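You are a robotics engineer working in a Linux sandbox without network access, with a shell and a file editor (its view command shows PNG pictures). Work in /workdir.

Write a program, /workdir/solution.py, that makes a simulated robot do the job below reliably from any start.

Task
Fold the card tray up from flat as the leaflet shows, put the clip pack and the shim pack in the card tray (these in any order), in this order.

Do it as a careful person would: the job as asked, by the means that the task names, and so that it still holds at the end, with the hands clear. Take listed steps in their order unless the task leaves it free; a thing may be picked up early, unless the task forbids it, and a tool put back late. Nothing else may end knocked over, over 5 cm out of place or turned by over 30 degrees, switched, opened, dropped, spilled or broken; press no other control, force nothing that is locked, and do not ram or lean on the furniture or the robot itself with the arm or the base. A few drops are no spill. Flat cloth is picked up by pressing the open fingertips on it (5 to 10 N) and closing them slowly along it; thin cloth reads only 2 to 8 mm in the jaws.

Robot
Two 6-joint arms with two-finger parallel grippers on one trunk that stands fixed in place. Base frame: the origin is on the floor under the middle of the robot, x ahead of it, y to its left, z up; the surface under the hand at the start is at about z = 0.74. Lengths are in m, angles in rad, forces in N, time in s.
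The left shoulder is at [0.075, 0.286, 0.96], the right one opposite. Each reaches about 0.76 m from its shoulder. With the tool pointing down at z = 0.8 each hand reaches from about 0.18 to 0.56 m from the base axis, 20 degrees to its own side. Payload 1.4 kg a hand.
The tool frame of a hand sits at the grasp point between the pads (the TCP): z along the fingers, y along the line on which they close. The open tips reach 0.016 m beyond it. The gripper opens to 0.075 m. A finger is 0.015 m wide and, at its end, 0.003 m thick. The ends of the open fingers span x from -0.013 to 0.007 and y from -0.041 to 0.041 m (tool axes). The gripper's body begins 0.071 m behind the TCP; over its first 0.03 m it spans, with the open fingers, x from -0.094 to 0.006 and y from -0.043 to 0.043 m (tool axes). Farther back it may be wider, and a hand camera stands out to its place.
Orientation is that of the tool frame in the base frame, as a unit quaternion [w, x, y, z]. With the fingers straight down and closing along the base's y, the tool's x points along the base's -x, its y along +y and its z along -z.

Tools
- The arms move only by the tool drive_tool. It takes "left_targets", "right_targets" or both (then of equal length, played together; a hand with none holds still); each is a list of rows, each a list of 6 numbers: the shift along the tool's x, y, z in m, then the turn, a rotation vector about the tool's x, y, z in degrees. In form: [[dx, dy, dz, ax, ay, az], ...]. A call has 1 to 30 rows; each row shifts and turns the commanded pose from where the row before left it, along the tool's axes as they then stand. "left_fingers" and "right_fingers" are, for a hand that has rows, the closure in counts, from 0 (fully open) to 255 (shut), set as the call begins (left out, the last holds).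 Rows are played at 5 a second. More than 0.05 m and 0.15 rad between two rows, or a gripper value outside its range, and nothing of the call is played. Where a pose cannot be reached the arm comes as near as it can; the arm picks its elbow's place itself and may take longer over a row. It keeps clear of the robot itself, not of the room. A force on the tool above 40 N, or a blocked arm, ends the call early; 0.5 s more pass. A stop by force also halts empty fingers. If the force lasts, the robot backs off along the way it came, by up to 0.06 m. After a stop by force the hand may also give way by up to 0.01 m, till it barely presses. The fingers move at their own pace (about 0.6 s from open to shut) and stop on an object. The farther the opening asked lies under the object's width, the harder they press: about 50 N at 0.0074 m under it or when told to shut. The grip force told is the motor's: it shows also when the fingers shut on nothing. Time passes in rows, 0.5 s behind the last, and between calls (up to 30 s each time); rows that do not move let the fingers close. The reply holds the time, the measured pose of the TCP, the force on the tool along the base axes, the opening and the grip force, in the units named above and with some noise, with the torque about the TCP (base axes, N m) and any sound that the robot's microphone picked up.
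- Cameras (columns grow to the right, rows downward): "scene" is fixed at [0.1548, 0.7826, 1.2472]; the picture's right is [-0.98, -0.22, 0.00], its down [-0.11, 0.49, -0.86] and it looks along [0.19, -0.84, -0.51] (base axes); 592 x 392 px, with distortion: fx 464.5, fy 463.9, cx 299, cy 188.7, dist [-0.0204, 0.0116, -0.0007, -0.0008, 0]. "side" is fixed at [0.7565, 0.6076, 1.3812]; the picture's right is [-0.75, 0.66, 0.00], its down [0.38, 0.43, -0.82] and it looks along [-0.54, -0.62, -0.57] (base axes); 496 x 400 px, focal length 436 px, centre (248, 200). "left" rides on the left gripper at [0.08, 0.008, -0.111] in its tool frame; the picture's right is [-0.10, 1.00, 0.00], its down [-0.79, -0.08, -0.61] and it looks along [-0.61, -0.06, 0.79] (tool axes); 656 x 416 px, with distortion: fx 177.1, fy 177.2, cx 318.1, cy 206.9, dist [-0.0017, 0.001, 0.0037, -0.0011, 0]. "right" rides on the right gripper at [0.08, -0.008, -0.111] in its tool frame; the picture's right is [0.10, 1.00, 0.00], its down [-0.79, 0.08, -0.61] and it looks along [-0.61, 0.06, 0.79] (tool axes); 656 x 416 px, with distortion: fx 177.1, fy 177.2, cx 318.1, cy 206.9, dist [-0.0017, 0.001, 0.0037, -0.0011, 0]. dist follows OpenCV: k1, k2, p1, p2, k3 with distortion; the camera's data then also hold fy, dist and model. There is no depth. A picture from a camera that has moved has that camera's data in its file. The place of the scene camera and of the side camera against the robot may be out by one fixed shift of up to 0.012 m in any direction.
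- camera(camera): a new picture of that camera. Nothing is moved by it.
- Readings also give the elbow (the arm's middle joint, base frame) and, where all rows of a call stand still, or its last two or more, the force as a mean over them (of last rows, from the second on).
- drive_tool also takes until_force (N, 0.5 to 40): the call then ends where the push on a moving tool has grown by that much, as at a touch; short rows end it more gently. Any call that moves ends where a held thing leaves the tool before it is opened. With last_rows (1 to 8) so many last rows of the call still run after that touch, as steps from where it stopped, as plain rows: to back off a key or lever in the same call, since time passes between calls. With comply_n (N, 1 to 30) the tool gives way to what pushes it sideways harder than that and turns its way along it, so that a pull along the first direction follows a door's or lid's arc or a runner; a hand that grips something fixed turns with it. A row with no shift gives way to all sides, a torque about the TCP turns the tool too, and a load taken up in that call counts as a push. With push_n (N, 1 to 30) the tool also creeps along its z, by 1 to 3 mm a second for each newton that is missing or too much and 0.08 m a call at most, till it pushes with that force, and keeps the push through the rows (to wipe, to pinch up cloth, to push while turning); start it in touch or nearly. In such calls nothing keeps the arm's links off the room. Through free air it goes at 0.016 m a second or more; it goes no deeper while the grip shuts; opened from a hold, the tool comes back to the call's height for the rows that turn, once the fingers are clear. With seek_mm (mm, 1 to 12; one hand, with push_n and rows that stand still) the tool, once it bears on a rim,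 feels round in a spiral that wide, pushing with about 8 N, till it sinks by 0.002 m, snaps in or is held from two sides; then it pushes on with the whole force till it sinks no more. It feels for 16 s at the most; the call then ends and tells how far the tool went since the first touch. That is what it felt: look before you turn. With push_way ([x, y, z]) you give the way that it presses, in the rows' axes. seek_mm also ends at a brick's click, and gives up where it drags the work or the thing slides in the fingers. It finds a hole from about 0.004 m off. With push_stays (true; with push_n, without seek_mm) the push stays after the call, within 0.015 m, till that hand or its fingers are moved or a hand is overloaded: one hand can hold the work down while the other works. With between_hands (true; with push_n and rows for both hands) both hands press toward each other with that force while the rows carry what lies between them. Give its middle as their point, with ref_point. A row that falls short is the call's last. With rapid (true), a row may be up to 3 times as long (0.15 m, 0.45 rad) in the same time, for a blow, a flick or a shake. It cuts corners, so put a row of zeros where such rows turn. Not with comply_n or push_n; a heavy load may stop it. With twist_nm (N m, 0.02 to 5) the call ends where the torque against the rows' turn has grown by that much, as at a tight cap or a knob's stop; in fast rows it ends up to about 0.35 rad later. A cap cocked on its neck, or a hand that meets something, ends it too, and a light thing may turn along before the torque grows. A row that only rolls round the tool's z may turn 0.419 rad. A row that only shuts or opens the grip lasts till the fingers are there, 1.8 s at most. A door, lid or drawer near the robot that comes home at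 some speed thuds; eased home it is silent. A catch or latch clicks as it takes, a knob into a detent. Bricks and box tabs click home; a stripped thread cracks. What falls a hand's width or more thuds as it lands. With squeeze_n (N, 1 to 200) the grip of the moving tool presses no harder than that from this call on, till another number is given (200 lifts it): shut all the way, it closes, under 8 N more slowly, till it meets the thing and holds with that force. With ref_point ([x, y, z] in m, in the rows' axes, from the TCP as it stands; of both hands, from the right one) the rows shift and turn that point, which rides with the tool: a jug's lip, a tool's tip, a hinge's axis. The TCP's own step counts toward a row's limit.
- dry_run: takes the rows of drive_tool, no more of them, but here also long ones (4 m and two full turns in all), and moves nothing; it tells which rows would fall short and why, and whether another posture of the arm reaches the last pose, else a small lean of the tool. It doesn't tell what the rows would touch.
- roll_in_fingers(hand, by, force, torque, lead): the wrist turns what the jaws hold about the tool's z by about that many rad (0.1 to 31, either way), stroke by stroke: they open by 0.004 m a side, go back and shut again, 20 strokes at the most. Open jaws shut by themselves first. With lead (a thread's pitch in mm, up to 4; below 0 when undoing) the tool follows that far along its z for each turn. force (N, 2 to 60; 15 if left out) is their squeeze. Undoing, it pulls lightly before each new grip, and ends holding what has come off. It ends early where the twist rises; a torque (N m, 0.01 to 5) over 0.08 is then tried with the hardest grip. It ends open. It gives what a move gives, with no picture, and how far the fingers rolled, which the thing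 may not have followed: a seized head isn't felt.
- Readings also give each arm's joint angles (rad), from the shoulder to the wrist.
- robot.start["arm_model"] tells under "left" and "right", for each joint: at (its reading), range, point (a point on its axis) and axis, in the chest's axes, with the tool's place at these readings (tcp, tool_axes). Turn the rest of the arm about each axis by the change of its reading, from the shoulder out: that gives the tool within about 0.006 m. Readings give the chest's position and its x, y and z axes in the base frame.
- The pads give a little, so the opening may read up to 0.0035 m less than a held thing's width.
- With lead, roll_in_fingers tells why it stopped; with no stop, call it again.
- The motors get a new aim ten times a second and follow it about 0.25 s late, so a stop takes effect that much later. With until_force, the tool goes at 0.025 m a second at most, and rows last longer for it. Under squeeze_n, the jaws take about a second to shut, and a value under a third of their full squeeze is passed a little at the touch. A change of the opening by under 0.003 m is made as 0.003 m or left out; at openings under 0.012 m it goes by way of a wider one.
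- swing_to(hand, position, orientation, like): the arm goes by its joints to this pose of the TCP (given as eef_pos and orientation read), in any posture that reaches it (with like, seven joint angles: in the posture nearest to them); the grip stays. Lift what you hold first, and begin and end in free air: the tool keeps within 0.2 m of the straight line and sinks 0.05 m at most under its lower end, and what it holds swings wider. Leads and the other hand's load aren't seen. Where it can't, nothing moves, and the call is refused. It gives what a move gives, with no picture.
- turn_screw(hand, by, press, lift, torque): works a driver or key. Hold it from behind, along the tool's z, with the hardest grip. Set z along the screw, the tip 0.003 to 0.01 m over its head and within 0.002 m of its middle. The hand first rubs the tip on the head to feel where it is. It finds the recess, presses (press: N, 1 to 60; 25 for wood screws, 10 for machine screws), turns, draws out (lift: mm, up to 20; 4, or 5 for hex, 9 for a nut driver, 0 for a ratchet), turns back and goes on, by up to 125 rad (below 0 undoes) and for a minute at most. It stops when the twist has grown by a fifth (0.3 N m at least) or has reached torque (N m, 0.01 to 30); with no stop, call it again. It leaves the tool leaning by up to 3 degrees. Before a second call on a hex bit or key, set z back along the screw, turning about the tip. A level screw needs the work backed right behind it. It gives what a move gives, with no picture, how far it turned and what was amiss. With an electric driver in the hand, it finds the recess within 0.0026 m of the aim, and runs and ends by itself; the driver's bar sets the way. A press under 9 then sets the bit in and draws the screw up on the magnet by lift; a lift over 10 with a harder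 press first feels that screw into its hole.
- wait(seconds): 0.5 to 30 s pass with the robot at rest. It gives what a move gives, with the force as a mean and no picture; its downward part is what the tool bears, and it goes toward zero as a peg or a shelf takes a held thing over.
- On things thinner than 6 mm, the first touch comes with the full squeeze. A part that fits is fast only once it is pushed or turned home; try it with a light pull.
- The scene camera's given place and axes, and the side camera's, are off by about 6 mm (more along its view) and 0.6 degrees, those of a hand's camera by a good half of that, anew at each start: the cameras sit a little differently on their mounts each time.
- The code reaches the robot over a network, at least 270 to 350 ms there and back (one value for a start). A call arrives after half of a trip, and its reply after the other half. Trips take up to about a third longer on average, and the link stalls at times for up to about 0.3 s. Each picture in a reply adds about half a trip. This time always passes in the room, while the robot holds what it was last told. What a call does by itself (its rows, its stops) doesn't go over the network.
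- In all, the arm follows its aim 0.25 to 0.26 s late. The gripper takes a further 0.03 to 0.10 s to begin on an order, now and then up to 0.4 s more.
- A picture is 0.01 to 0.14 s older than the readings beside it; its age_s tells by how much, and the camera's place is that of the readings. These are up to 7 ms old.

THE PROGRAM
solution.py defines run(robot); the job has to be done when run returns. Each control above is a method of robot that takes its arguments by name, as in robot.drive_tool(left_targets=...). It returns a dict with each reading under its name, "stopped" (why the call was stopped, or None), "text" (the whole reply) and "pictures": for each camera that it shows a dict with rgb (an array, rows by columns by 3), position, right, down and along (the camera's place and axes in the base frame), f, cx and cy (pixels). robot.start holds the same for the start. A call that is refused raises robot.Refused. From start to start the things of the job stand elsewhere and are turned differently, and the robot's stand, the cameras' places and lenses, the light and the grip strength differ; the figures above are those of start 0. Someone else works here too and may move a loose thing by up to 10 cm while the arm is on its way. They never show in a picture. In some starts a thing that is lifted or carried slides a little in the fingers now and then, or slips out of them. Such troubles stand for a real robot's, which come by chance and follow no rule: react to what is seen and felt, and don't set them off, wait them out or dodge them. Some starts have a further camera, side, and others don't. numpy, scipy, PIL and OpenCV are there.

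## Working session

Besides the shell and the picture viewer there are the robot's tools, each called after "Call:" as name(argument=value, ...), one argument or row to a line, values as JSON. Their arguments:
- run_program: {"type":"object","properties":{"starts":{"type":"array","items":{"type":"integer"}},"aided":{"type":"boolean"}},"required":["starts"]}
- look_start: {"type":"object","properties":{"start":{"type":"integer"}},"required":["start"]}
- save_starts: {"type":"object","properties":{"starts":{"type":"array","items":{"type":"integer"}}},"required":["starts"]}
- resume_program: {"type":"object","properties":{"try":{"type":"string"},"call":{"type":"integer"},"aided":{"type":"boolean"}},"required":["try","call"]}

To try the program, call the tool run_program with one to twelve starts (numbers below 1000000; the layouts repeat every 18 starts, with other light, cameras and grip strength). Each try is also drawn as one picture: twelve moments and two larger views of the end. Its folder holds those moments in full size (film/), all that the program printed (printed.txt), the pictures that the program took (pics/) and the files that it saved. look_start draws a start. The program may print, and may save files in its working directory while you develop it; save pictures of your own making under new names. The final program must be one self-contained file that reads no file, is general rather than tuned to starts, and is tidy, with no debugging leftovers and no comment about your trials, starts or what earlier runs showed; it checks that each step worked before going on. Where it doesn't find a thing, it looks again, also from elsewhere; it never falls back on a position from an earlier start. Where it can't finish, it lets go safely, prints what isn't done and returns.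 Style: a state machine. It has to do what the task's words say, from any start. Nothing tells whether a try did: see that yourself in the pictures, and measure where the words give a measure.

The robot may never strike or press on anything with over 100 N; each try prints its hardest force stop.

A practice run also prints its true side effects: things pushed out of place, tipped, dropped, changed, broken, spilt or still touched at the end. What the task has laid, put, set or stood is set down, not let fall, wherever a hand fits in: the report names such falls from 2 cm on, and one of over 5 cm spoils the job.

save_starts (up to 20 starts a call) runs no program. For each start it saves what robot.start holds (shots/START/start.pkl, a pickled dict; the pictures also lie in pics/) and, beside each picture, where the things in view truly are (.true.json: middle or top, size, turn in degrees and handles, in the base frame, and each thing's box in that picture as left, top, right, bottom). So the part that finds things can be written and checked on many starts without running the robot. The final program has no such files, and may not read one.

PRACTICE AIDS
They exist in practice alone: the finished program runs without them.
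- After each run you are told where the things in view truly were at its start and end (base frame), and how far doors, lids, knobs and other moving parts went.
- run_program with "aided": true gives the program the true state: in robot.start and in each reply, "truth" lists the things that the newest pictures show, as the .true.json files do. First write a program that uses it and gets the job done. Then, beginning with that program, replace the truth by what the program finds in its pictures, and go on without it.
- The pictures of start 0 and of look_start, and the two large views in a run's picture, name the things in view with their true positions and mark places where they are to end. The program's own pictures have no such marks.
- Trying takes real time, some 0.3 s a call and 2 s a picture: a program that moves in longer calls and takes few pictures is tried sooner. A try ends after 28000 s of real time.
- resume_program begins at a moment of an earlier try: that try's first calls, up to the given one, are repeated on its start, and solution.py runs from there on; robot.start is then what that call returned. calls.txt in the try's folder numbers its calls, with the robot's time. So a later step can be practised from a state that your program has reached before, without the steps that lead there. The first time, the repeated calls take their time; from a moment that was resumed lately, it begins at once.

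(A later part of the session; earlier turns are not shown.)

```bash
cd /workdir; python3 - <<'E'
import cv2,numpy as np
p='runs/002_start0/pics/'
a=[cv2.imread(p+n+'.png') for n in ['006_left','012_left','020_left','038_left']]
cv2.imwrite('v/a.png',cv2.resize(np.vstack([np.hstack(a[:2]),np.hstack(a[2:])]),None,fx=1.5,fy=1.5,interpolation=cv2.INTER_CUBIC))
cv2.imwrite('v/b.png',cv2.resize(cv2.imread(p+'021_side.png'),None,fx=2.5,fy=2.5,interpolation=cv2.INTER_CUBIC))
E
cat runs/002_start0/pics/012_left.json; grep -n "== cam" -A3 runs/002_start0/printed.txt | cut -c1-1500
```

```text
{"position": [0.2641, 0.0671, 0.8701], "right": [0.1076, 0.9941, -0.0176], "down": [0.7769, -0.073, 0.6253], "along": [0.6203, -0.081, -0.7802], "f": 177.1, "cx": 318.1, "cy": 206.9, "fy": 177.2, "dist": [-0.0017, 0.001, 0.0037, -0.0011, 0], "model": "radial", "age_s": 0.043}93:== cam ['stopped', 'text', 'taken', 'truth', 'pictures'] ['left']
94-taken
95-[{'name': 'card tray', 'centre': [0.337, -0.027, 0.741], 'size': [0.216, 0.133, 0.003], 'yaw': 101.0, 'tilt': 0, 'foot_top_z': [0.74, 0.743]}, {'name': 'clip pack', 'centre': [0.322, 0.342, 0.753], 'size': [0.052, 0.085, 0.026], 'yaw': 62.0, 'tilt': 0, 'foot_top_z': [0.74, 0.766]}, {'name': 'card tray inside', 'top': [0.333, -0.028, 0.743], 'size': [0.172, 0.106], 'yaw': 101.0}, {'name': 'shim pack', 'centre': [0.411, -0.395, 0.751], 'size': [0.055, 0.075, 0.022], 'yaw': 164.0, 'tilt': 0, 'foot_top_z': [0.74, 0.762]}, {'name': 'card tray right outer wall', 'centre': [0.311, 0.11, 0.741], 'moves': 'turns', 'axis': [0.98, 0.18, 0.0], 'pivot': [0.317, 0.079, 0.741], 'now': 0.0, 'shut_open': [90.0, 0.0]}, {'name': 'card tray right wall top', 'centre': [0.305, 0.145, 0.741], 'moves': 'turns', 'axis': [0.98, 0.18, 0.0], 'pivot': [0.306, 0.141, 0.741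], 'now': 0.0, 'shut_open': [90.0, 0.0]}, {'name': 'card tray right front ear', 'centre': [0.408, 0.123, 0.741], 'handles': [[0.399, 0.146, 0.741]], 'moves': 'turns', 'axis': [0.98, 0.18, 0.0], 'pivot': [0.415, 0.094, 0.741], 'now': 0.0, 'shut_open': [90.0, 0.0]}, {'name': 'card tray right inner wall', 'centre': [0.299, 0.178, 0.741], 'handles': [[0.295, 0.201, 0.741]], 'moves': 'turns', 'axis': [0.98, 0.18, 0.0], 'pivot': [0.305, 0.148, 0.741], 'now': 0.0, 'shut_open': [90.0, 0.0]}, {'name': 'card tray right back ear', 'centre': [0.217, 0.088, 0.741], 'handles': [[0.217, 0.113, 0.741]], 'moves': 'turns', 'axis': [0.98, 0.18, 0.0], 'p
96-== dry ['stopped', 'text', 'left hand would fall short', 'truth', 'pictures'] []
```

View /workdir/v/a.png

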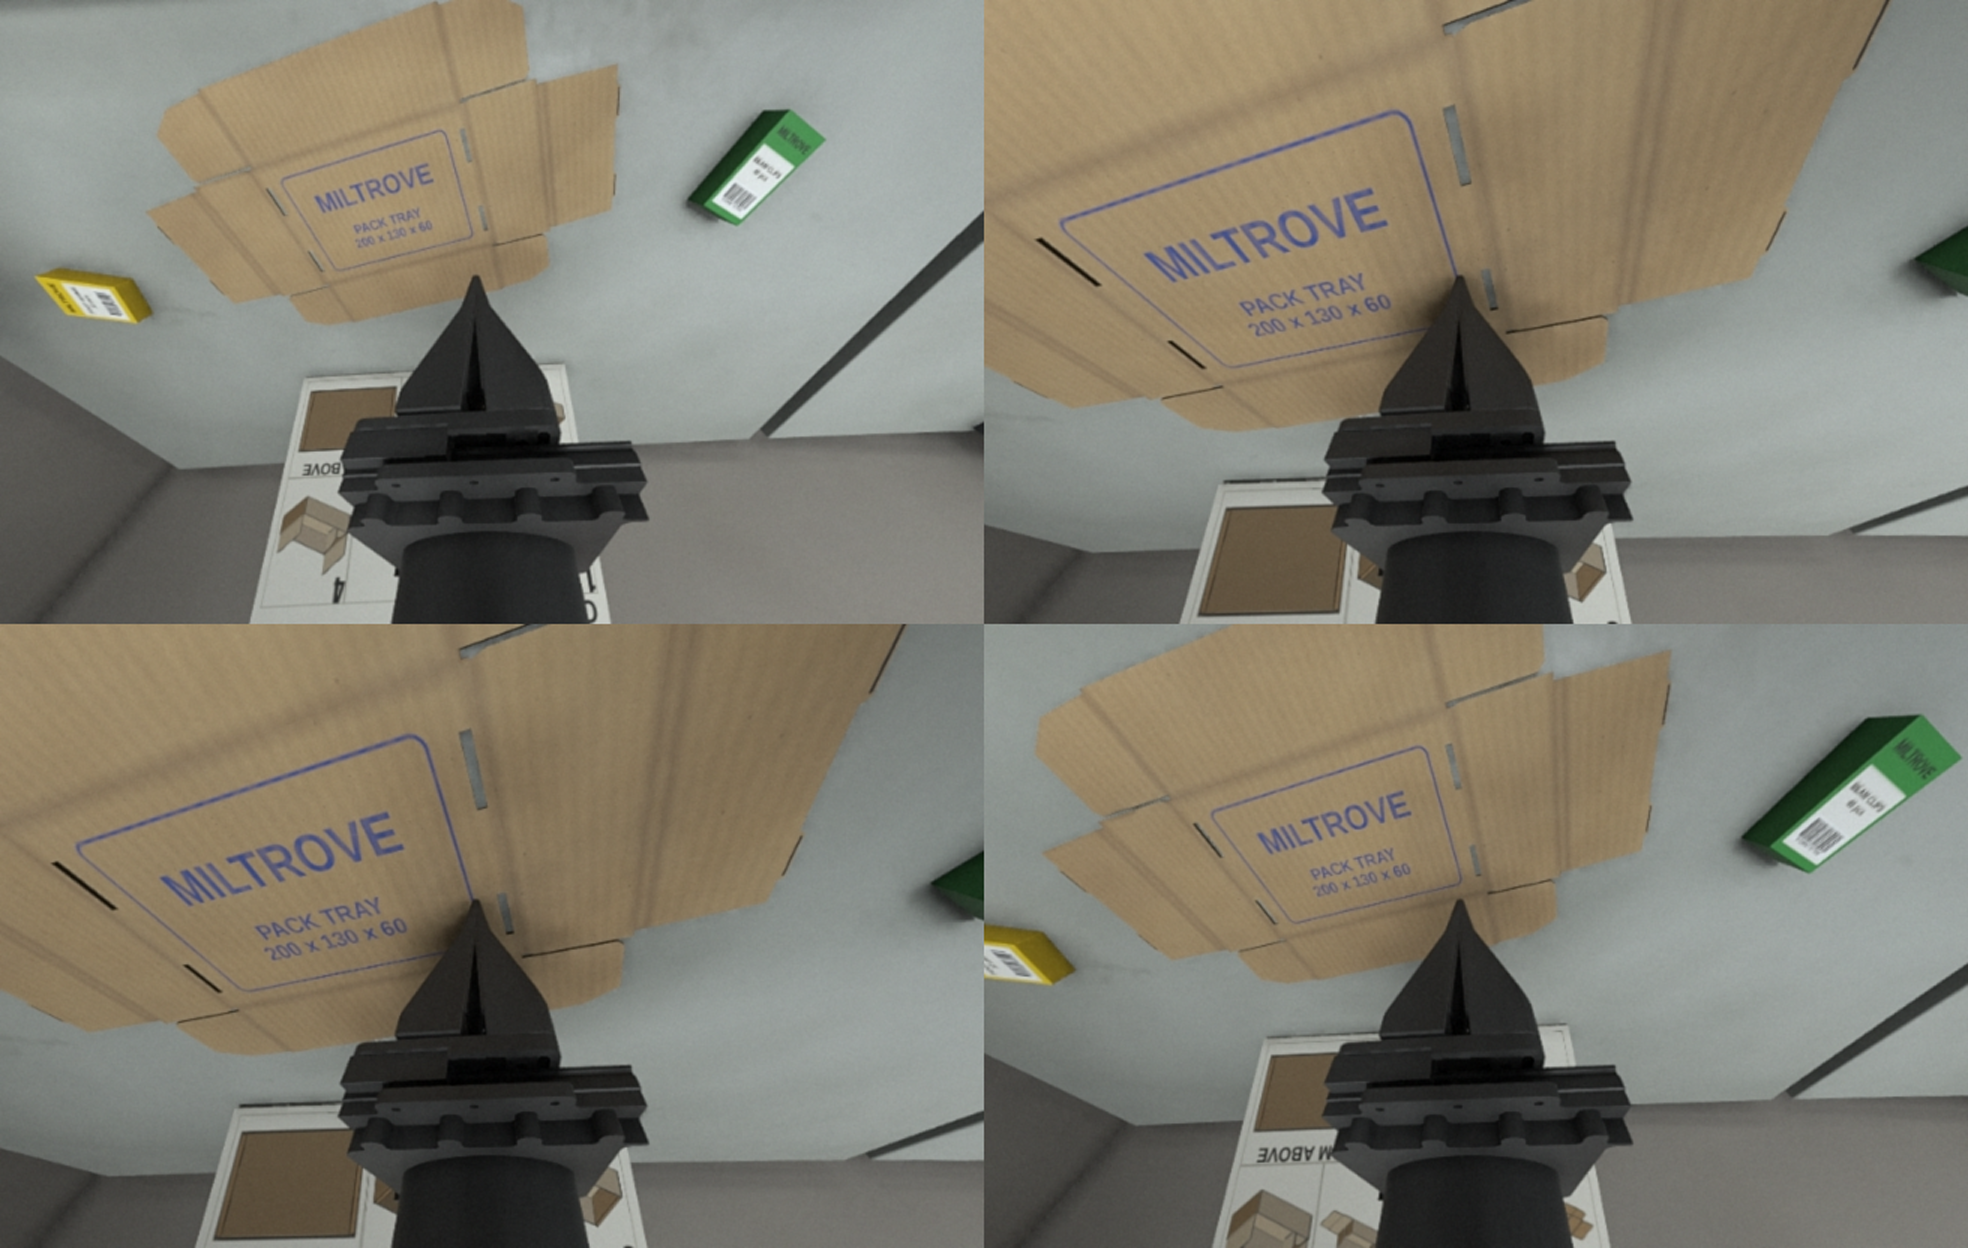

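View /workdir/runs/002_start0/film.png

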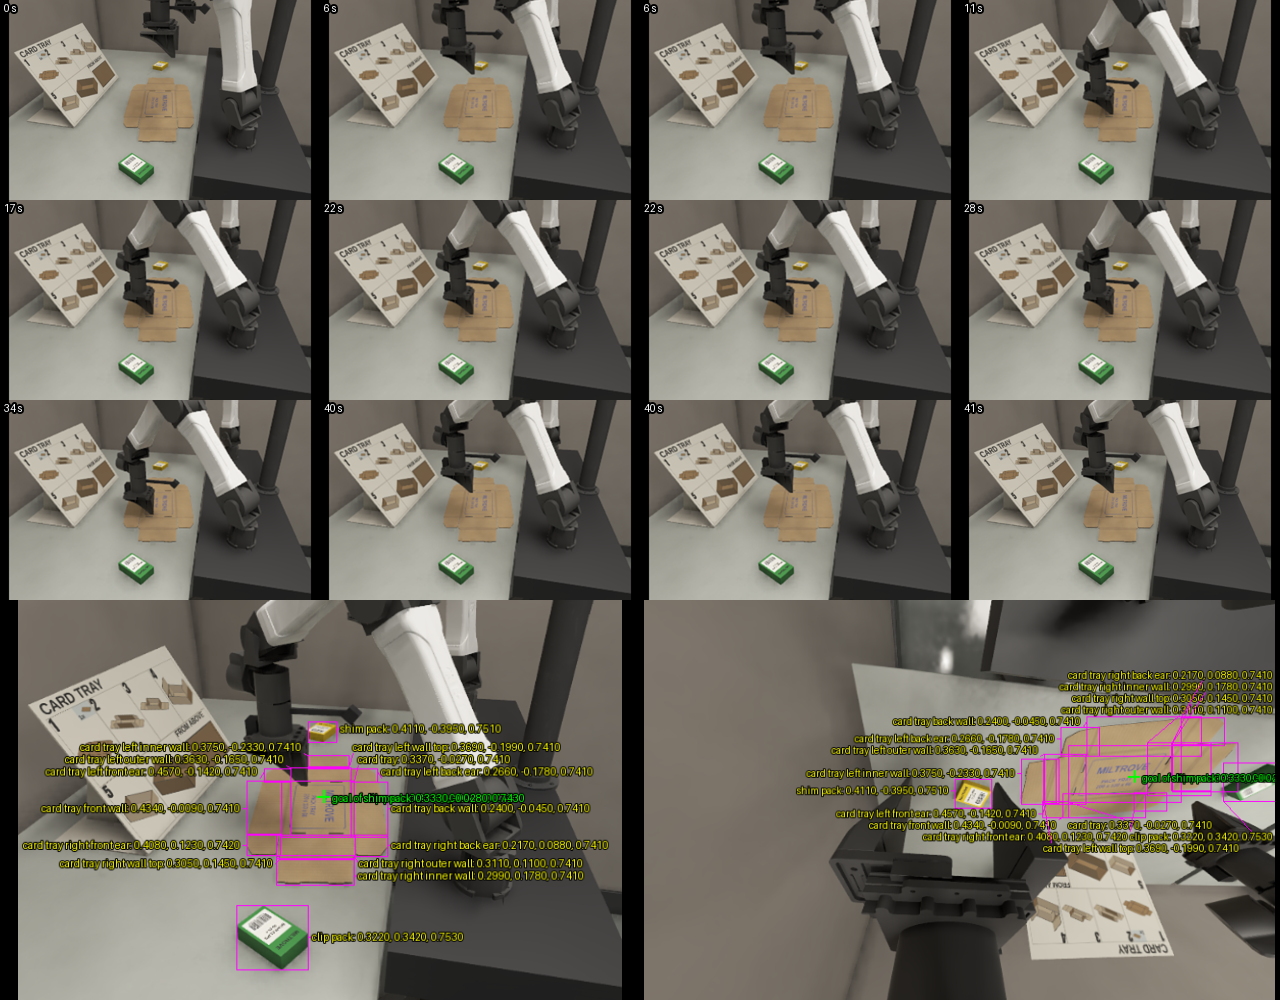

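```bash
cd /workdir; cat > rect0.py <<'E'
import cv2,numpy as np,json
from scipy.spatial.transform import Rotation as Ro
from scipy.optimize import least_squares,minimize
def load(p):
    c=json.load(open(p+'.json'));c['rgb']=cv2.imread(p+'.png')[:,:,::-1].copy();return c
def proj(c,P,R,t):
    Q=(P-t)@R
    x=Q[...,0]/Q[...,2];y=Q[...,1]/Q[...,2];k1,k2,p1,p2,k3=c.get('dist',[0]*5);r=x*x+y*y
    s=1+k1*r+k2*r*r+k3*r**3
    xd=x*s+2*p1*x*y+p2*(r+2*x*x);yd=y*s+p1*(r+2*y*y)+2*p2*x*y
    return np.stack([c['f']*xd+c['cx'],c.get('fy',c['f'])*yd+c['cy']],-1)
def camR(c): 
    R=np.array([c['right'],c['down'],c['along']]).T
    u,s,v=np.linalg.svd(R);return u@v
def rectify(c,R,t,s=3,W=260,H=150):
    u,v=np.meshgrid(np.arange(-W*s,W*s+1)/s,-np.arange(-H*s,H*s+1)/s)
    P=np.stack([u,v,0*u],-1)/1000
    m=proj(c,P,R,t).astype(np.float32)
    return cv2.remap(c['rgb'],m[...,0],m[...,1],cv2.INTER_CUBIC)
if __name__=='__main__':
    c=load('runs/002_start0/pics/038_left')
    Rt=Ro.from_euler('z',100.6,degrees=True).as_matrix();pt=np.array([.337,-.027,.743])
    R=Rt.T@camR(c);t=Rt.T@(np.array(c['position'])-pt)
    im=rectify(c,R,t)
    cv2.imwrite('v/a.png',im[:,:,::-1])
E
python3 rect0.py
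```

```text
(no output)
```

View /workdir/v/a.png

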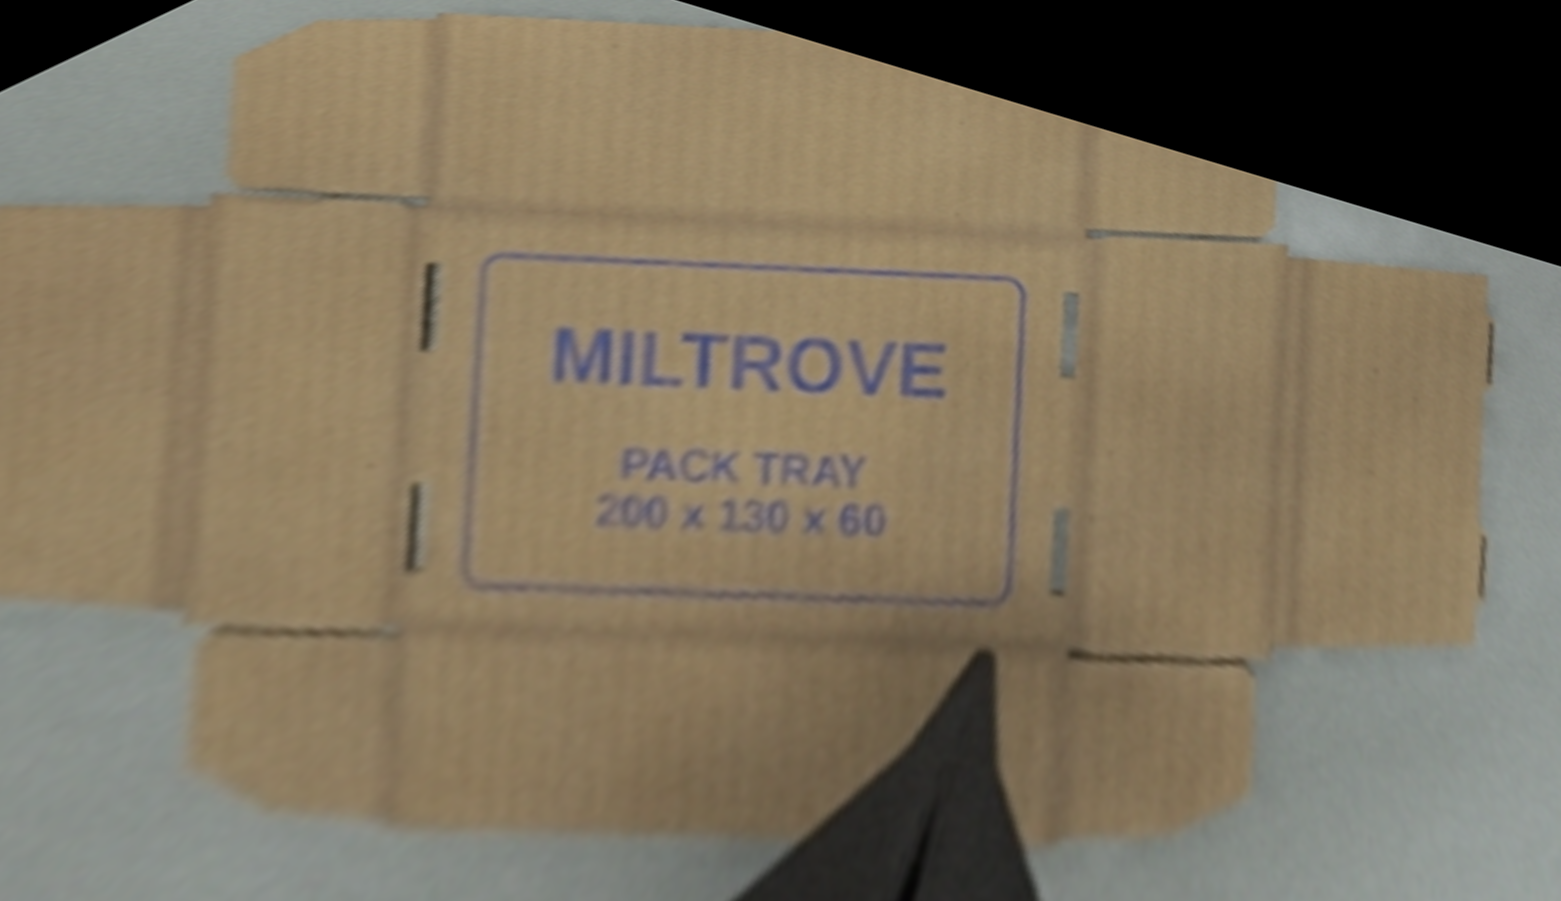

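```bash
cd /workdir; cat > rect1.py <<'E'
from rect0 import *
c=load('runs/002_start0/pics/038_left')
Rt=Ro.from_euler('z',100.6,degrees=True).as_matrix();pt=np.array([.337,-.027,.743])
R0=Rt.T@camR(c);t0=Rt.T@(np.array(c['position'])-pt)
px=np.array([(485,255),(1024,280),(1008,603),(465,587)],float)
P=np.c_[(px[:,0]/3-260),(150-px[:,1]/3),[0]*4]/1000
uv=proj(c,P,R0,t0)
sg=np.array([(-1,1),(1,1),(1,-1),(-1,-1)])
def un(x): return R0@Ro.from_rotvec(x[:3]).as_matrix(), t0+x[3:6]
def f(x):
    R,t=un(x);return (proj(c,np.c_[sg*[.087,x[6]],[0]*4],R,t)-uv).ravel()
r=least_squares(f,[0]*6+[.053],x_scale=.01);print(r.x,r.fun)
R,t=un(r.x)
im=rectify(c,R,t,s=3.5)
for u in range(-250,251,10):
    x=int((u+260)*3.5);cv2.line(im,(x,525-(8 if u%50 else 20)),(x,525),(255,0,0),1)
for v in range(-140,141,10):
    y=int((150-v)*3.5);cv2.line(im,(910-(8 if v%50 else 20),y),(910,y),(255,0,0),1)
cv2.imwrite('v/a.png',im[:,:,::-1])
E
python3 rect1.py
```

```text
[ 0.02410274  0.05252229 -0.01835096 -0.00231468 -0.00536042  0.00072002
  0.05346354] [-0.00200364 -0.02913176 -0.04456235  0.03630486  0.06899358 -0.01750717
 -0.00791395  0.00444579]
```

View /workdir/v/a.png

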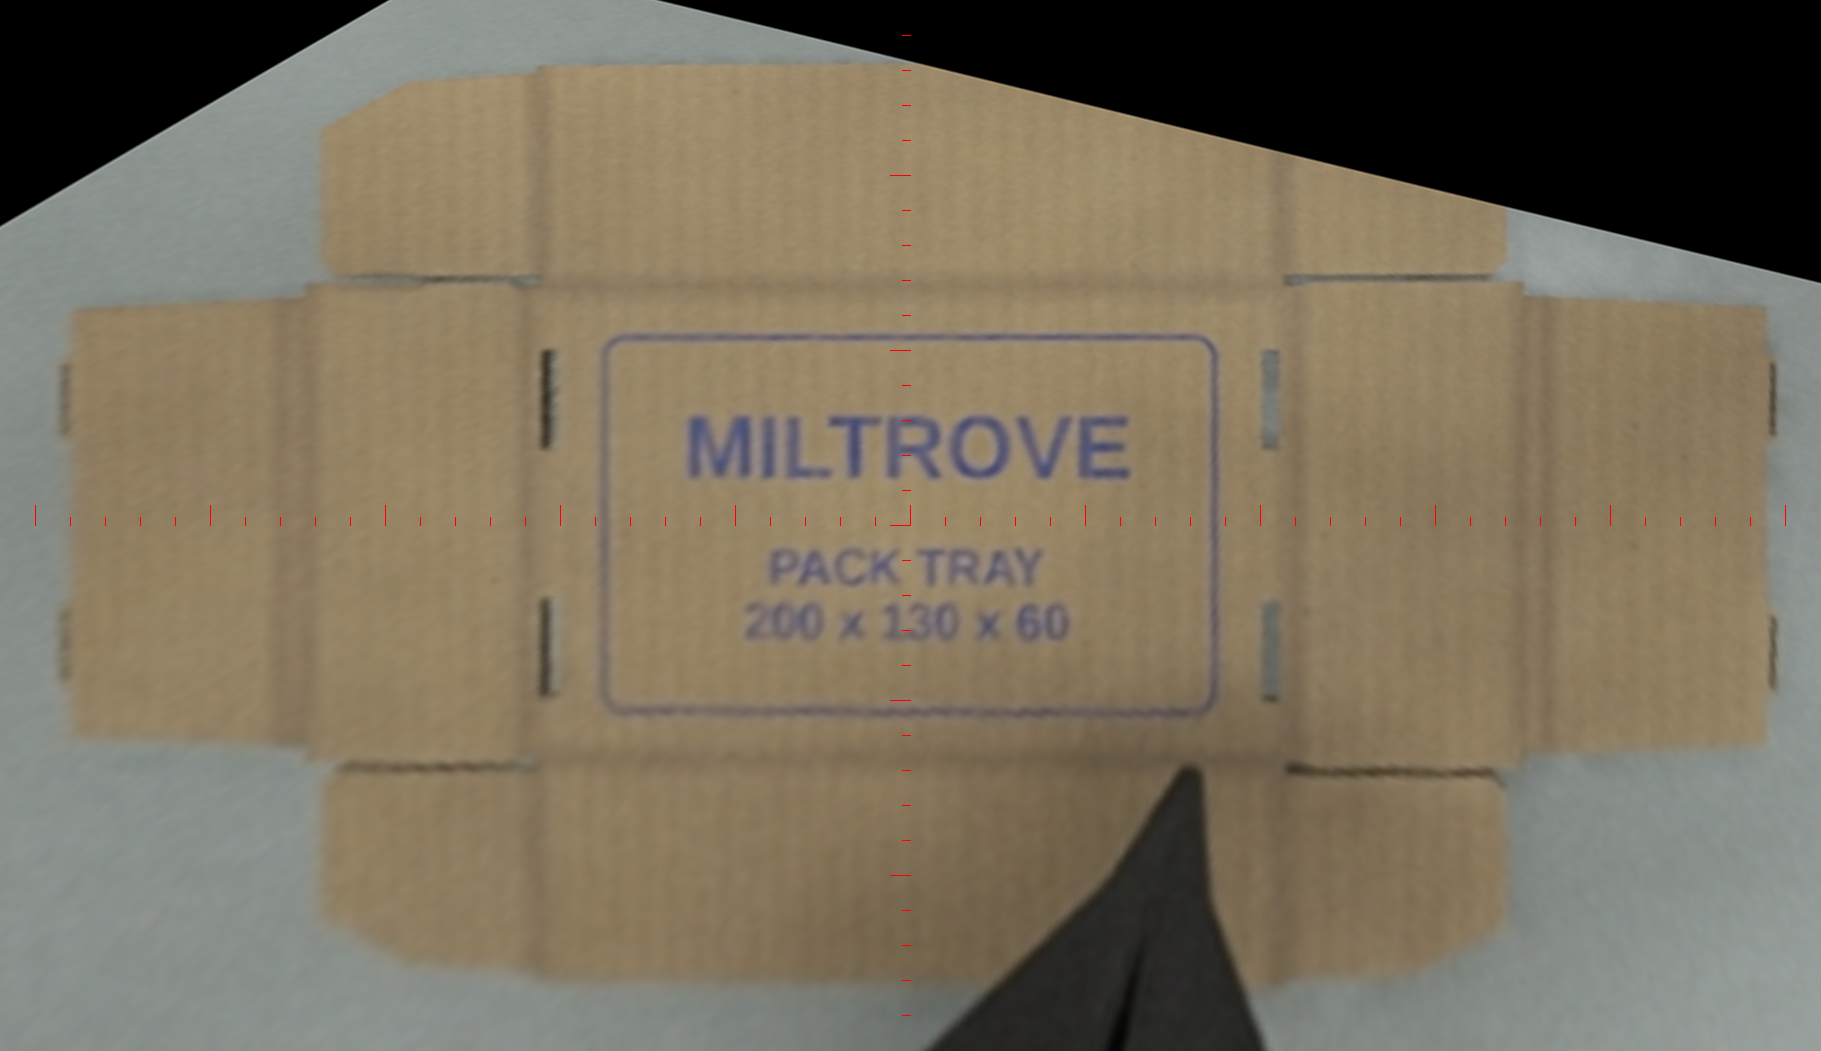

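```bash
cd /workdir; mkdir -p src; cat > src/lib.py <<'E'
import numpy as np, cv2, pickle, time
from scipy.spatial.transform import Rotation as Ro
from scipy.optimize import least_squares
np.set_printoptions(precision=4, suppress=True, linewidth=200)
HANDS=('left','right')
def pose(R=np.eye(3),p=(0,0,0)):
    T=np.eye(4);T[:3,:3]=R;T[:3,3]=p;return T
def rot(v): return Ro.from_rotvec(v).as_matrix()
def logr(R): return Ro.from_matrix(R).as_rotvec()
def Rx(d): return rot([np.radians(d),0,0])
def Ry(d): return rot([0,np.radians(d),0])
def Rz(d): return rot([0,0,np.radians(d)])
def inv(T): return pose(T[:3,:3].T,-T[:3,:3].T@T[:3,3])
def app(T,P): return np.asarray(P,float)@T[:3,:3].T+T[:3,3]
def qpose(p,q): return pose(Ro.from_quat([q[1],q[2],q[3],q[0]]).as_matrix(),p)
def quat(T):
    x,y,z,w=Ro.from_matrix(T[:3,:3]).as_quat();return [float(w),float(x),float(y),float(z)]
def ortho(R):
    u,s,v=np.linalg.svd(R);return u@v
DOWN=np.diag([-1.,1,-1])
def blend(A,B,s): return pose(A[:3,:3]@rot(s*logr(A[:3,:3].T@B[:3,:3])),A[:3,3]+s*(B[:3,3]-A[:3,3]))
J6=[0,1,3,4,5,6]
class Kin:
    def __init__(s,m,chest):
        s.at=np.array(m['at'])[J6];s.rng=np.array(m['range'])[J6]
        s.pt=np.array(m['point'])[J6]+chest;a=np.array(m['axis'])[J6];s.ax=a/np.linalg.norm(a,axis=1)[:,None]
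        s.T0=pose(ortho(np.array(m['tool_axes']).T),np.array(m['tcp'])+chest)
        s.K=[np.cross(np.eye(3),a) for a in s.ax]
    def chain(s,q):
        T=np.eye(4);A=np.zeros((6,3));P=np.zeros((6,3));E=np.eye(4)
        for i in range(6):
            A[i]=T[:3,:3]@s.ax[i];P[i]=T[:3,:3]@s.pt[i]+T[:3,3]
            d=q[i]-s.at[i];R=np.eye(3)+np.sin(d)*s.K[i]+(1-np.cos(d))*s.K[i]@s.K[i]
            E[:3,:3]=R;E[:3,3]=s.pt[i]-R@s.pt[i];T=T@E
        return T@s.T0,A,P
    def fk(s,q): return s.chain(q)[0]
    def jac(s,q):
        T,A,P=s.chain(q);return T,np.vstack([np.cross(A,T[:3,3]-P).T,A.T])
    def ik(s,G,q,margin=0.0,n=60):
        q=np.array(q,float)
        for _ in range(n):
            T,J=s.jac(q);e=np.r_[G[:3,3]-T[:3,3],logr(G[:3,:3]@T[:3,:3].T)]
            w=np.array([1,1,1,.2,.2,.2]);e=e*w;J=J*w[:,None]
            if np.linalg.norm(e)<2e-5: break
            dq=np.linalg.solve(J.T@J+1e-5*np.eye(6),J.T@e);dq*=min(1,.4/np.abs(dq).max())
            q=np.clip(q+dq,s.rng[:,0]+margin,s.rng[:,1]-margin)
        return q,np.linalg.norm(e)
def campose(c): return pose(ortho(np.array([c['right'],c['down'],c['along']]).T),c['position'])
def project(c,Q):
    z=np.maximum(Q[...,2],1e-3);x=Q[...,0]/z;y=Q[...,1]/z;k1,k2,p1,p2,k3=c.get('dist',np.zeros(5));r=np.minimum(x*x+y*y,9)
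    s=1+r*(k1+r*(k2+r*k3))
    return np.stack([c['f']*(x*s+2*p1*x*y+p2*(r+2*x*x))+c['cx'],c.get('fy',c['f'])*(y*s+p1*(r+2*y*y)+2*p2*x*y)+c['cy']],-1)
class Rig:
    def __init__(s,robot,model=None):
        s.robot=robot;s.r=robot.start;s.log=[];s.n=0
        s.model=model or robot.start['arm_model']
        s.kin={h:Kin(s.model[h],np.array([0,0,.96])) for h in HANDS}
        s.cmd={h:s.read(h) for h in HANDS};s.truth=robot.start.get('truth')
    def read(s,h): return qpose(s.r[h+'_eef_pos'],s.r[h+'_orientation'])
    def q(s,h): return np.array(s.r[h+'_joint angles'])[J6]
    def force(s,h): return np.array(s.r.get(h+'_mean force',s.r[h+'_ft_force']))
    def took(s,r,kind):
        s.r=r;s.n+=1;s.truth=r.get('truth')
        s.log.append(dict(kind=kind,n=s.n,r={k:v for k,v in r.items() if k!='pictures'},cmd={h:s.cmd[h].copy() for h in HANDS}))
        if r['stopped']: print('STOP',s.n,r['stopped'])
        for k in r:
            if 'sound' in k or 'heard' in k: print('SOUND',s.n,k,r[k])
        return r
    def swing(s,h,T):
        r=s.robot.swing_to(hand=h,position=[float(x) for x in T[:3,3]],orientation=quat(T));s.cmd[h]=T.copy();return s.took(r,'swing')
    def cam(s,name):
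        r=s.robot.camera(camera=name);c=r['pictures'][name];s.n+=1;s.truth=r.get('truth')
        s.log.append(dict(kind='cam',n=s.n,name=name,c=c,r={k:v for k,v in s.r.items() if k!='pictures'},truth=s.truth,cmd={h:s.cmd[h].copy() for h in HANDS}))
        return c
    def play(s,paths,fingers={},**kw):
        n=max(len(p) for p in paths.values())
        for i in range(0,n,30):
            a={}
            for h,p in paths.items():
                rows=[]
                for k in range(i,min(n,i+30)):
                    T=p[min(k,len(p)-1)];D=inv(s.cmd[h])@T
                    rows.append([float(x) for x in np.r_[D[:3,3],np.degrees(logr(D[:3,:3]))]]);s.cmd[h]=T.copy()
                a[h+'_targets']=rows
                if h in fingers and i==0: a[h+'_fingers']=int(fingers[h])
            r=s.took(s.robot.drive_tool(**a,**kw),'drive')
            if r['stopped']: break
        return r
    def line(s,A,ways,step=.03,turn=.12):
        out=[]
        for B in ways:
            n=int(np.ceil(max(np.linalg.norm(B[:3,3]-A[:3,3])/step,np.linalg.norm(logr(A[:3,:3].T@B[:3,:3]))/turn,1e-6)))
            out+=[blend(A,B,(k+1)/n) for k in range(n)];A=B
        return out
    def go(s,h,ways,step=.03,f=None,still=0,**kw):
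        if isinstance(ways,np.ndarray): ways=[ways]
        p=s.line(s.cmd[h],ways,step);return s.play({h:p+[p[-1]]*still},{} if f is None else {h:f},**kw)
    def save(s): pickle.dump(dict(log=s.log,model=s.model,start={k:v for k,v in s.robot.start.items()}),open('log.pkl','wb'))
    def things(s): return {t['name']:t for t in s.truth or []}
    def angles(s):
        sh={'right':'R','left':'L','front':'f','back':'b','ear':'E','outer':'O','inner':'I','wall':'','top':'T'}
        return ' '.join(sorted(''.join(sh[w] for w in n.split()[2:])+'=%.0f'%t['now'] for n,t in s.things().items() if 'now' in t and abs(t['now'])>0.4))
E
cat > src/e1.py <<'E'
def run(robot):
    g=Rig(robot);t=g.things()['card tray'];c=np.array(t['centre']);rs=np.random.RandomState(1)
    try:
        for h in HANDS:
            sg=1 if h=='left' else -1
            o='right' if h=='left' else 'left'
            g.swing(o,pose(Rz(-sg*20)@DOWN,[.3,-sg*.42,.93]))
            g.swing(h,pose(DOWN,[.33,sg*.15,.9]))
            k=0;q=g.q(h)
            while k<16:
                p=c+[rs.uniform(-.05,.12),sg*rs.uniform(-.08,.17),rs.uniform(.04,.13)]
                T=pose(Rz(rs.uniform(-70,70)-sg*40)@Ry(rs.uniform(-35,10))@Rx(rs.uniform(-25,25))@DOWN,p)
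                q2,e=g.kin[h].ik(T,q,.15)
                if e>1e-4: continue
                q=q2;k+=1
                g.go(h,T,still=2,f=[255,0,128][k%3]);g.cam(h)
            g.go(h,pose(DOWN,[.33,sg*.15,.9]))
    finally: g.save()
E
cat > mk.sh <<'E'
#!/bin/bash
cd /workdir; cat $(for f in "$@"; do echo src/$f.py; done) > solution.py; python3 -m py_compile solution.py
E
chmod +x mk.sh; ./mk.sh lib e1
```

```text
(no output)
```

Call:
run_program(
  starts=[6],
  aided=true,
)

```text
start 6: the program ran to its end; ended at 135 s after 70 calls; force stops 0; side effects: none; picture: runs/003_start6/film.png
truly, at the start (base frame, m): card tray middle [0.438, -0.08, 0.741], turned -90.0 degrees; clip pack middle [0.43, 0.351, 0.753], turned -19.0 degrees; card tray inside top [0.442, -0.08, 0.743], turned -90.0 degrees; shim pack middle [0.593, -0.368, 0.751], turned -32.0 degrees; card tray right front ear middle [0.34, -0.214, 0.741], turned to 0.0 degrees (shut 90.0, open 0.0); card tray front wall middle [0.34, -0.079, 0.741], turned to 0.0 degrees (shut 90.0, open 0.0); card tray right outer wall middle [0.437, -0.22, 0.741], turned to 0.0 degrees (shut 90.0, open 0.0); card tray right wall top middle [0.437, -0.255, 0.741], turned to 0.0 degrees (shut 90.0, open 0.0); card tray right inner wall middle [0.437, -0.289, 0.741], turned to 0.0 degrees (shut 90.0, open 0.0); card tray left front ear middle [0.342, 0.056, 0.741], turned to 0.0 degrees (shut 90.0, open 0.0); card tray right back ear middle [0.534, -0.215, 0.741], turned to 0.0 degrees (shut 90.0, open 0.0); card tray back wall middle [0.536, -0.08, 0.741], turned to 0.0 degrees (shut 90.0, open 0.0); card tray left outer wall middle [0.439, 0.06, 0.741], turned to 0.0 degrees (shut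 90.0, open 0.0); card tray left wall top middle [0.439, 0.095, 0.741], turned to 0.0 degrees (shut 90.0, open 0.0); card tray left inner wall middle [0.439, 0.129, 0.741], turned to 0.0 degrees (shut 90.0, open 0.0); card tray left back ear middle [0.535, 0.054, 0.741], turned to 0.0 degrees (shut 90.0, open 0.0)
truly, at the end (base frame, m): card tray middle [0.438, -0.08, 0.741], turned -90.0 degrees; clip pack middle [0.43, 0.351, 0.753], turned -19.0 degrees; card tray inside top [0.442, -0.08, 0.743], turned -90.0 degrees; shim pack middle [0.593, -0.368, 0.751], turned -32.0 degrees; card tray front wall middle [0.34, -0.079, 0.741], turned to 0.0 degrees (shut 90.0, open 0.0); card tray right front ear middle [0.34, -0.214, 0.741], turned to 0.0 degrees (shut 90.0, open 0.0); card tray right outer wall middle [0.437, -0.22, 0.741], turned to 0.0 degrees (shut 90.0, open 0.0); card tray right wall top middle [0.437, -0.255, 0.741], turned to 0.0 degrees (shut 90.0, open 0.0); card tray right inner wall middle [0.437, -0.289, 0.741], turned to 0.0 degrees (shut 90.0, open 0.0); card tray left front ear middle [0.342, 0.056, 0.741], turned to 0.0 degrees (shut 90.0, open 0.0); card tray back wall middle [0.536, -0.08, 0.741], turned to 0.0 degrees (shut 90.0, open 0.0); card tray right back ear middle [0.534, -0.215, 0.741], turned to 0.0 degrees (shut 90.0, open 0.0); card tray left outer wall middle [0.439, 0.06, 0.741], turned to 0.0 degrees (shut 90.0, open 0.0); card tray left wall top middle [0.439, 0.095, 0.741], turned to 0.0 degrees (shut 90.0, open 0.0); card tray left back ear middle [0.535, 0.054, 0.741], turned to 0.0 degrees (shut 90.0, open 0.0); card tray left inner wall middle [0.439, 0.129, 0.741], turned to 0.0 degrees (shut 90.0, open 0.0)
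truly, parts that move: card tray right front ear turns from 90 (shut) to 0 (open) degrees: 0 at the start, 0 to 0 on the way, 0 at the end; card tray front wall turns from 90 (shut) to 0 (open) degrees: 0 at the start, 0 to 0 on the way, 0 at the end; card tray right outer wall turns from 90 (shut) to 0 (open) degrees: 0 at the start, 0 to 0 on the way, 0 at the end; card tray right wall top turns from 90 (shut) to 0 (open) degrees: 0 at the start, 0 to 0 on the way, 0 at the end; card tray right inner wall turns from 90 (shut) to 0 (open) degrees: 0 at the start, 0 to 0 on the way, 0 at the end; card tray left front ear turns from 90 (shut) to 0 (open) degrees: 0 at the start, 0 to 0 on the way, 0 at the end; card tray right back ear turns from 90 (shut) to 0 (open) degrees: 0 at the start, 0 to 0 on the way, 0 at the end; card tray back wall turns from 90 (shut) to 0 (open) degrees: 0 at the start, 0 to 0 on the way, 0 at the end
```

```bash
cd /workdir; ls runs/003_start6; cat runs/003_start6/printed.txt | head; cat > an1.py <<'E'
import sys;sys.path.insert(0,'src')
from lib import *
d=pickle.load(open('runs/003_start6/log.pkl','rb'))
kin={h:Kin(d['model'][h],np.array([0,0,.96])) for h in HANDS}
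prev={}
for e in d['log']:
    if e['kind']=='cam': continue
    r=e['r']
    for h in HANDS:
        T=qpose(r[h+'_eef_pos'],r[h+'_orientation']);q=np.array(r[h+'_joint angles'])[J6]
        if h in prev and np.abs(q-prev[h]).max()<.02: continue
        F=kin[h].fk(q);qm,_=kin[h].ik(T,q);qc,_=kin[h].ik(e['cmd'][h],q)
        print(h[0],e['kind'][0],np.round((F[:3,3]-T[:3,3])*1000,1),np.round((e['cmd'][h][:3,3]-T[:3,3])*1000,1),np.round((qc-qm)*1000).astype(int),np.round((q-prev.get(h,q))*100).astype(int),np.round(r.get(h+'_mean force',r[h+'_ft_force']),1))
        prev[h]=q
E
python3 an1.py
```

```text
calls.txt
film
film.png
log.pkl
pics
printed.txt
solution.py
l s [-0.1 -0.2  0. ] [0.1 0.1 0. ] [-1  0  0  0  0  1] [0 0 0 0 0 0] [ 0.2  0.6 -1. ]
r s [-0.1  0.2  0.2] [ 0.6 -0.7  1.3] [  2 -18  13 -16  -4 -32] [0 0 0 0 0 0] [ 3.7 -2.3  0.5]
l s [0.1 0.2 0. ] [ 8.  -2.2 -2.7] [  1   0   4 -43   3 -33] [-26  18  19 -32   1 -21] [ 1.  -1.2  0.3]
r s [ 0.4 -0.2  0.4] [0.  1.  2.3] [  2 -18   9  -7  -4  -9] [ 0  0  0 -1  0 -2] [ 4.2 -1.2  0.4]
l d [ 0.5 -0.   0.3] [-3.  -4.7 -3.7] [  6  27 -32  25 -21 -16] [   3   67  -60  -27  -56 -122] [-6.7  3.3  0.7]
l d [0.2 0.1 0.6] [ 0.3  1.7 -5.7] [  1  22 -20  14  15  11] [ 39   6 -31  16  78  98] [-5.8  7.1 -0.3]
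l d [-0.4  0.  -0.1] [ 2.6 -4.7  8.4] [  0 -24   7 -12 -12  12] [-25 -30  75 -43  -6   7] [ 4.8 -3.1 -1.8]
l d [-0.   0.4 -0.6] [-0.5  1.9 -6.2] [ -8  22 -22  25 -17 -13] [ -18    7  -13  -17  -52 -153] [-6.3  2.   0.9]
l d [-0.5  0.3 -0.9] [-0.8  2.4 -9.8] [  2  27 -20  17  15  11] [ 40  20 -40  14  41 173] [-5.6  7.1  0.7]
l d [-0.5 -0.1  0. ] [ 3.2 -1.8  8.1] [ -3 -20  10 -20  -7 -11] [ -2 -39  54 -18  -6 -57] [ 3.2 -4.5 -0.6]
l d [ 0.2 -0.   0.5] [ 0.4  1.3 -4. ] [ -2  22 -22  18   4  12] [-27  26 -47  77  15 104] [-6.5  4.2 -0.2]
l d [0.2 0.  0.1] [ 3.4 -0.3  8.7] [ -7 -28  11 -13 -14 -11] [ -5 -29  57 -56 -36 -98] [ 4.5 -2.9 -0.9]
l d [ 0.1  0.1 -0.1] [ 1.5  0.2 -5.6] [  4  24 -18   5  15 -16] [  9  41 -67  42  40 -99] [-7.   5.3  0.3]
l d [ 0.3  0.5 -0.1] [ 0.3 -1.9  8. ] [ -1 -27  17 -16 -11  10] [ -5 -43  61 -35 -34 188] [ 4.5 -2.6 -0.7]
l d [0.4 0.  0.6] [ -2.5   2.2 -11.1] [  5  20  13 -18  14 -19] [  13   24  -23  -11   41 -144] [0.6 0.2 2.1]
l d [0.1 0.2 0.1] [ -5.8  -0.3 -11.5] [  3  12  26 -26 -14   8] [ 12  20 -41  18 -49 118] [ 0.9 -0.4  2.1]
l d [ 0.2 -0.   0.3] [3.7 3.2 5.3] [ -8 -23  17 -19   6 -14] [ -20  -62   98  -37    8 -137] [ 3.5 -3.1 -0.8]
l d [-0.2 -0.2 -0.1] [-0.1 -0.1 -5.6] [  7  22 -15  12  21  10] [ 17  29 -68  52  47 160] [-4.4  5.4 -0.8]
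l d [ 0.  -0.3  0.8] [-1.   0.  -6.4] [ -5  22 -13   8 -18 -11] [ -32   31  -26   16  -84 -228] [-7.8  2.6  0.4]
l d [-0.   0.1 -0.1] [-2.5  0.1 -8. ] [ 6 16 -2  2 12  6] [ 15  15 -37  12  61 249] [-8.2  6.   0. ]
l d [ 0.3 -0.1  0.2] [-5.7  5.4  1.6] [-11 -23  27   1 -13 -29] [-13 -80 106  -7  -6 -59] [ 3.8 -3.   0.4]
l s [0.3 0.  0.3] [-5.3 -2.6  2.4] [ -2 -14   8  17 -12 -31] [-90 -17  10   6   0 -54] [3.1 1.5 0.6]
l s [-0.7  0.1  0. ] [-3.4 -3.5  2.2] [  1 -12   7  13 -11  -6] [ 0  0  0  1  0 -2] [2.8 0.5 0.5]
r s [0.1 0.4 0.1] [ 6.3  2.1 -1.2] [ -2  18 -21  -2   9  34] [90 12 -5 -8 -1 50] [-4.9 -2.2 -1. ]
r d [ 0.4 -0.3  0.3] [-1.4 -5.5 -8.7] [ -5  14  15 -19  11 -13] [-12  13  10 -77  22 -22] [0.4 0.6 1.9]
r d [-0.   0.   0.1] [ 0.3  4.1 -6.4] [  3  28 -25  14  -9  16] [ 16  20 -34  21  -8  57] [-5.4 -3.2 -0.1]
r d [ 0.8 -0.5  0.4] [-3.2 -1.6  3.7] [ -4 -22  14   8  -9 -16] [ -14  -33   67  -32  -41 -198] [ 4.   2.2 -1.7]
r d [-0.2 -0.6 -0.4] [ 2.   2.4 -2.5] [ -1  27 -34  27 -17 -10] [-24  28 -64  57 -30 -27] [-5.2  0.3 -0.1]
r d [-0.  -0.2 -0. ] [-8.9 -1.5 -7.7] [ 5 11  8 18 13 11] [  8 -14  50 -63  76 184] [ 0.9 -0.5  0.7]
r d [0.8 0.2 0.3] [5.2 1.  8.5] [  3 -14 -17  12  11  12] [ 13 -17   0  47  25  43] [-0.  -1.  -2.2]
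r d [-0.4 -0.2 -0.3] [-1.5  1.  -3.4] [  6  20 -15  16   4 -12] [  -1   50  -64   64  -61 -228] [-4.7 -1.5  0.6]
r d [0.4 0.3 0.4] [ 0.4 -3.7 -6.8] [-5 20 -9 -1 10 11] [ -4  20 -45 -15  34  94] [-8.2 -2.2  0.1]
r d [0.  0.3 0.3] [2.6 2.9 8.7] [ -1 -28  16 -13 -17 -12] [  0  -5  32 -19 -52 -11] [ 5.2  1.4 -1.4]
r d [-0.1  0.2  0.2] [-2.7 -1.7  8.9] [ -1 -29  12  13   9  13] [-14 -20  16   5  25  87] [ 5.6  0.7 -1.1]
r d [-0.1 -0.2  0.2] [-1.3  3.2  8.4] [  3 -29  11   5 -13 -11] [   4   -3    2   10   -6 -153] [ 4.9  0.5 -0.8]
r d [-0.6 -0.2 -0.4] [ 0.8 -1.7 -3.8] [ -1  22 -20  12  10  13] [ 28   9 -24  20   7  18] [-6.1 -2.9 -0.4]
r d [ 0.1 -0.3 -0. ] [ 4.3  2.5 -6.5] [  3  20 -10 -19  10  12] [  0  15 -28 -32  13 102] [-8.3 -4.8 -0.2]
r d [ 0.2  0.4 -0.2] [-0.2 -0.6  8.5] [ -6 -26   9   6 -14 -13] [-14 -19  45  -5 -15 -90] [ 5.9  2.4 -1.2]
r d [-0.1 -0.6  0. ] [ 2.5  1.9 10.4] [ -3 -27  10 -13 -16  14] [-18 -10  14 -30 -17  34] [ 6.3  0.9 -0.8]
r d [ 0.2 -0.5 -0. ] [-1.2  2.7 -3.4] [  1  25 -28  18 -14  14] [ 28  39 -69  68  -7  86] [-7.9 -3.2 -0.3]
r d [-0.4  0.2  0.1] [-0.2 -3.9  1.5] [ -1 -12   8   2  23  17] [  4 -72  90 -21  33  26] [4.4 1.2 1.3]
```

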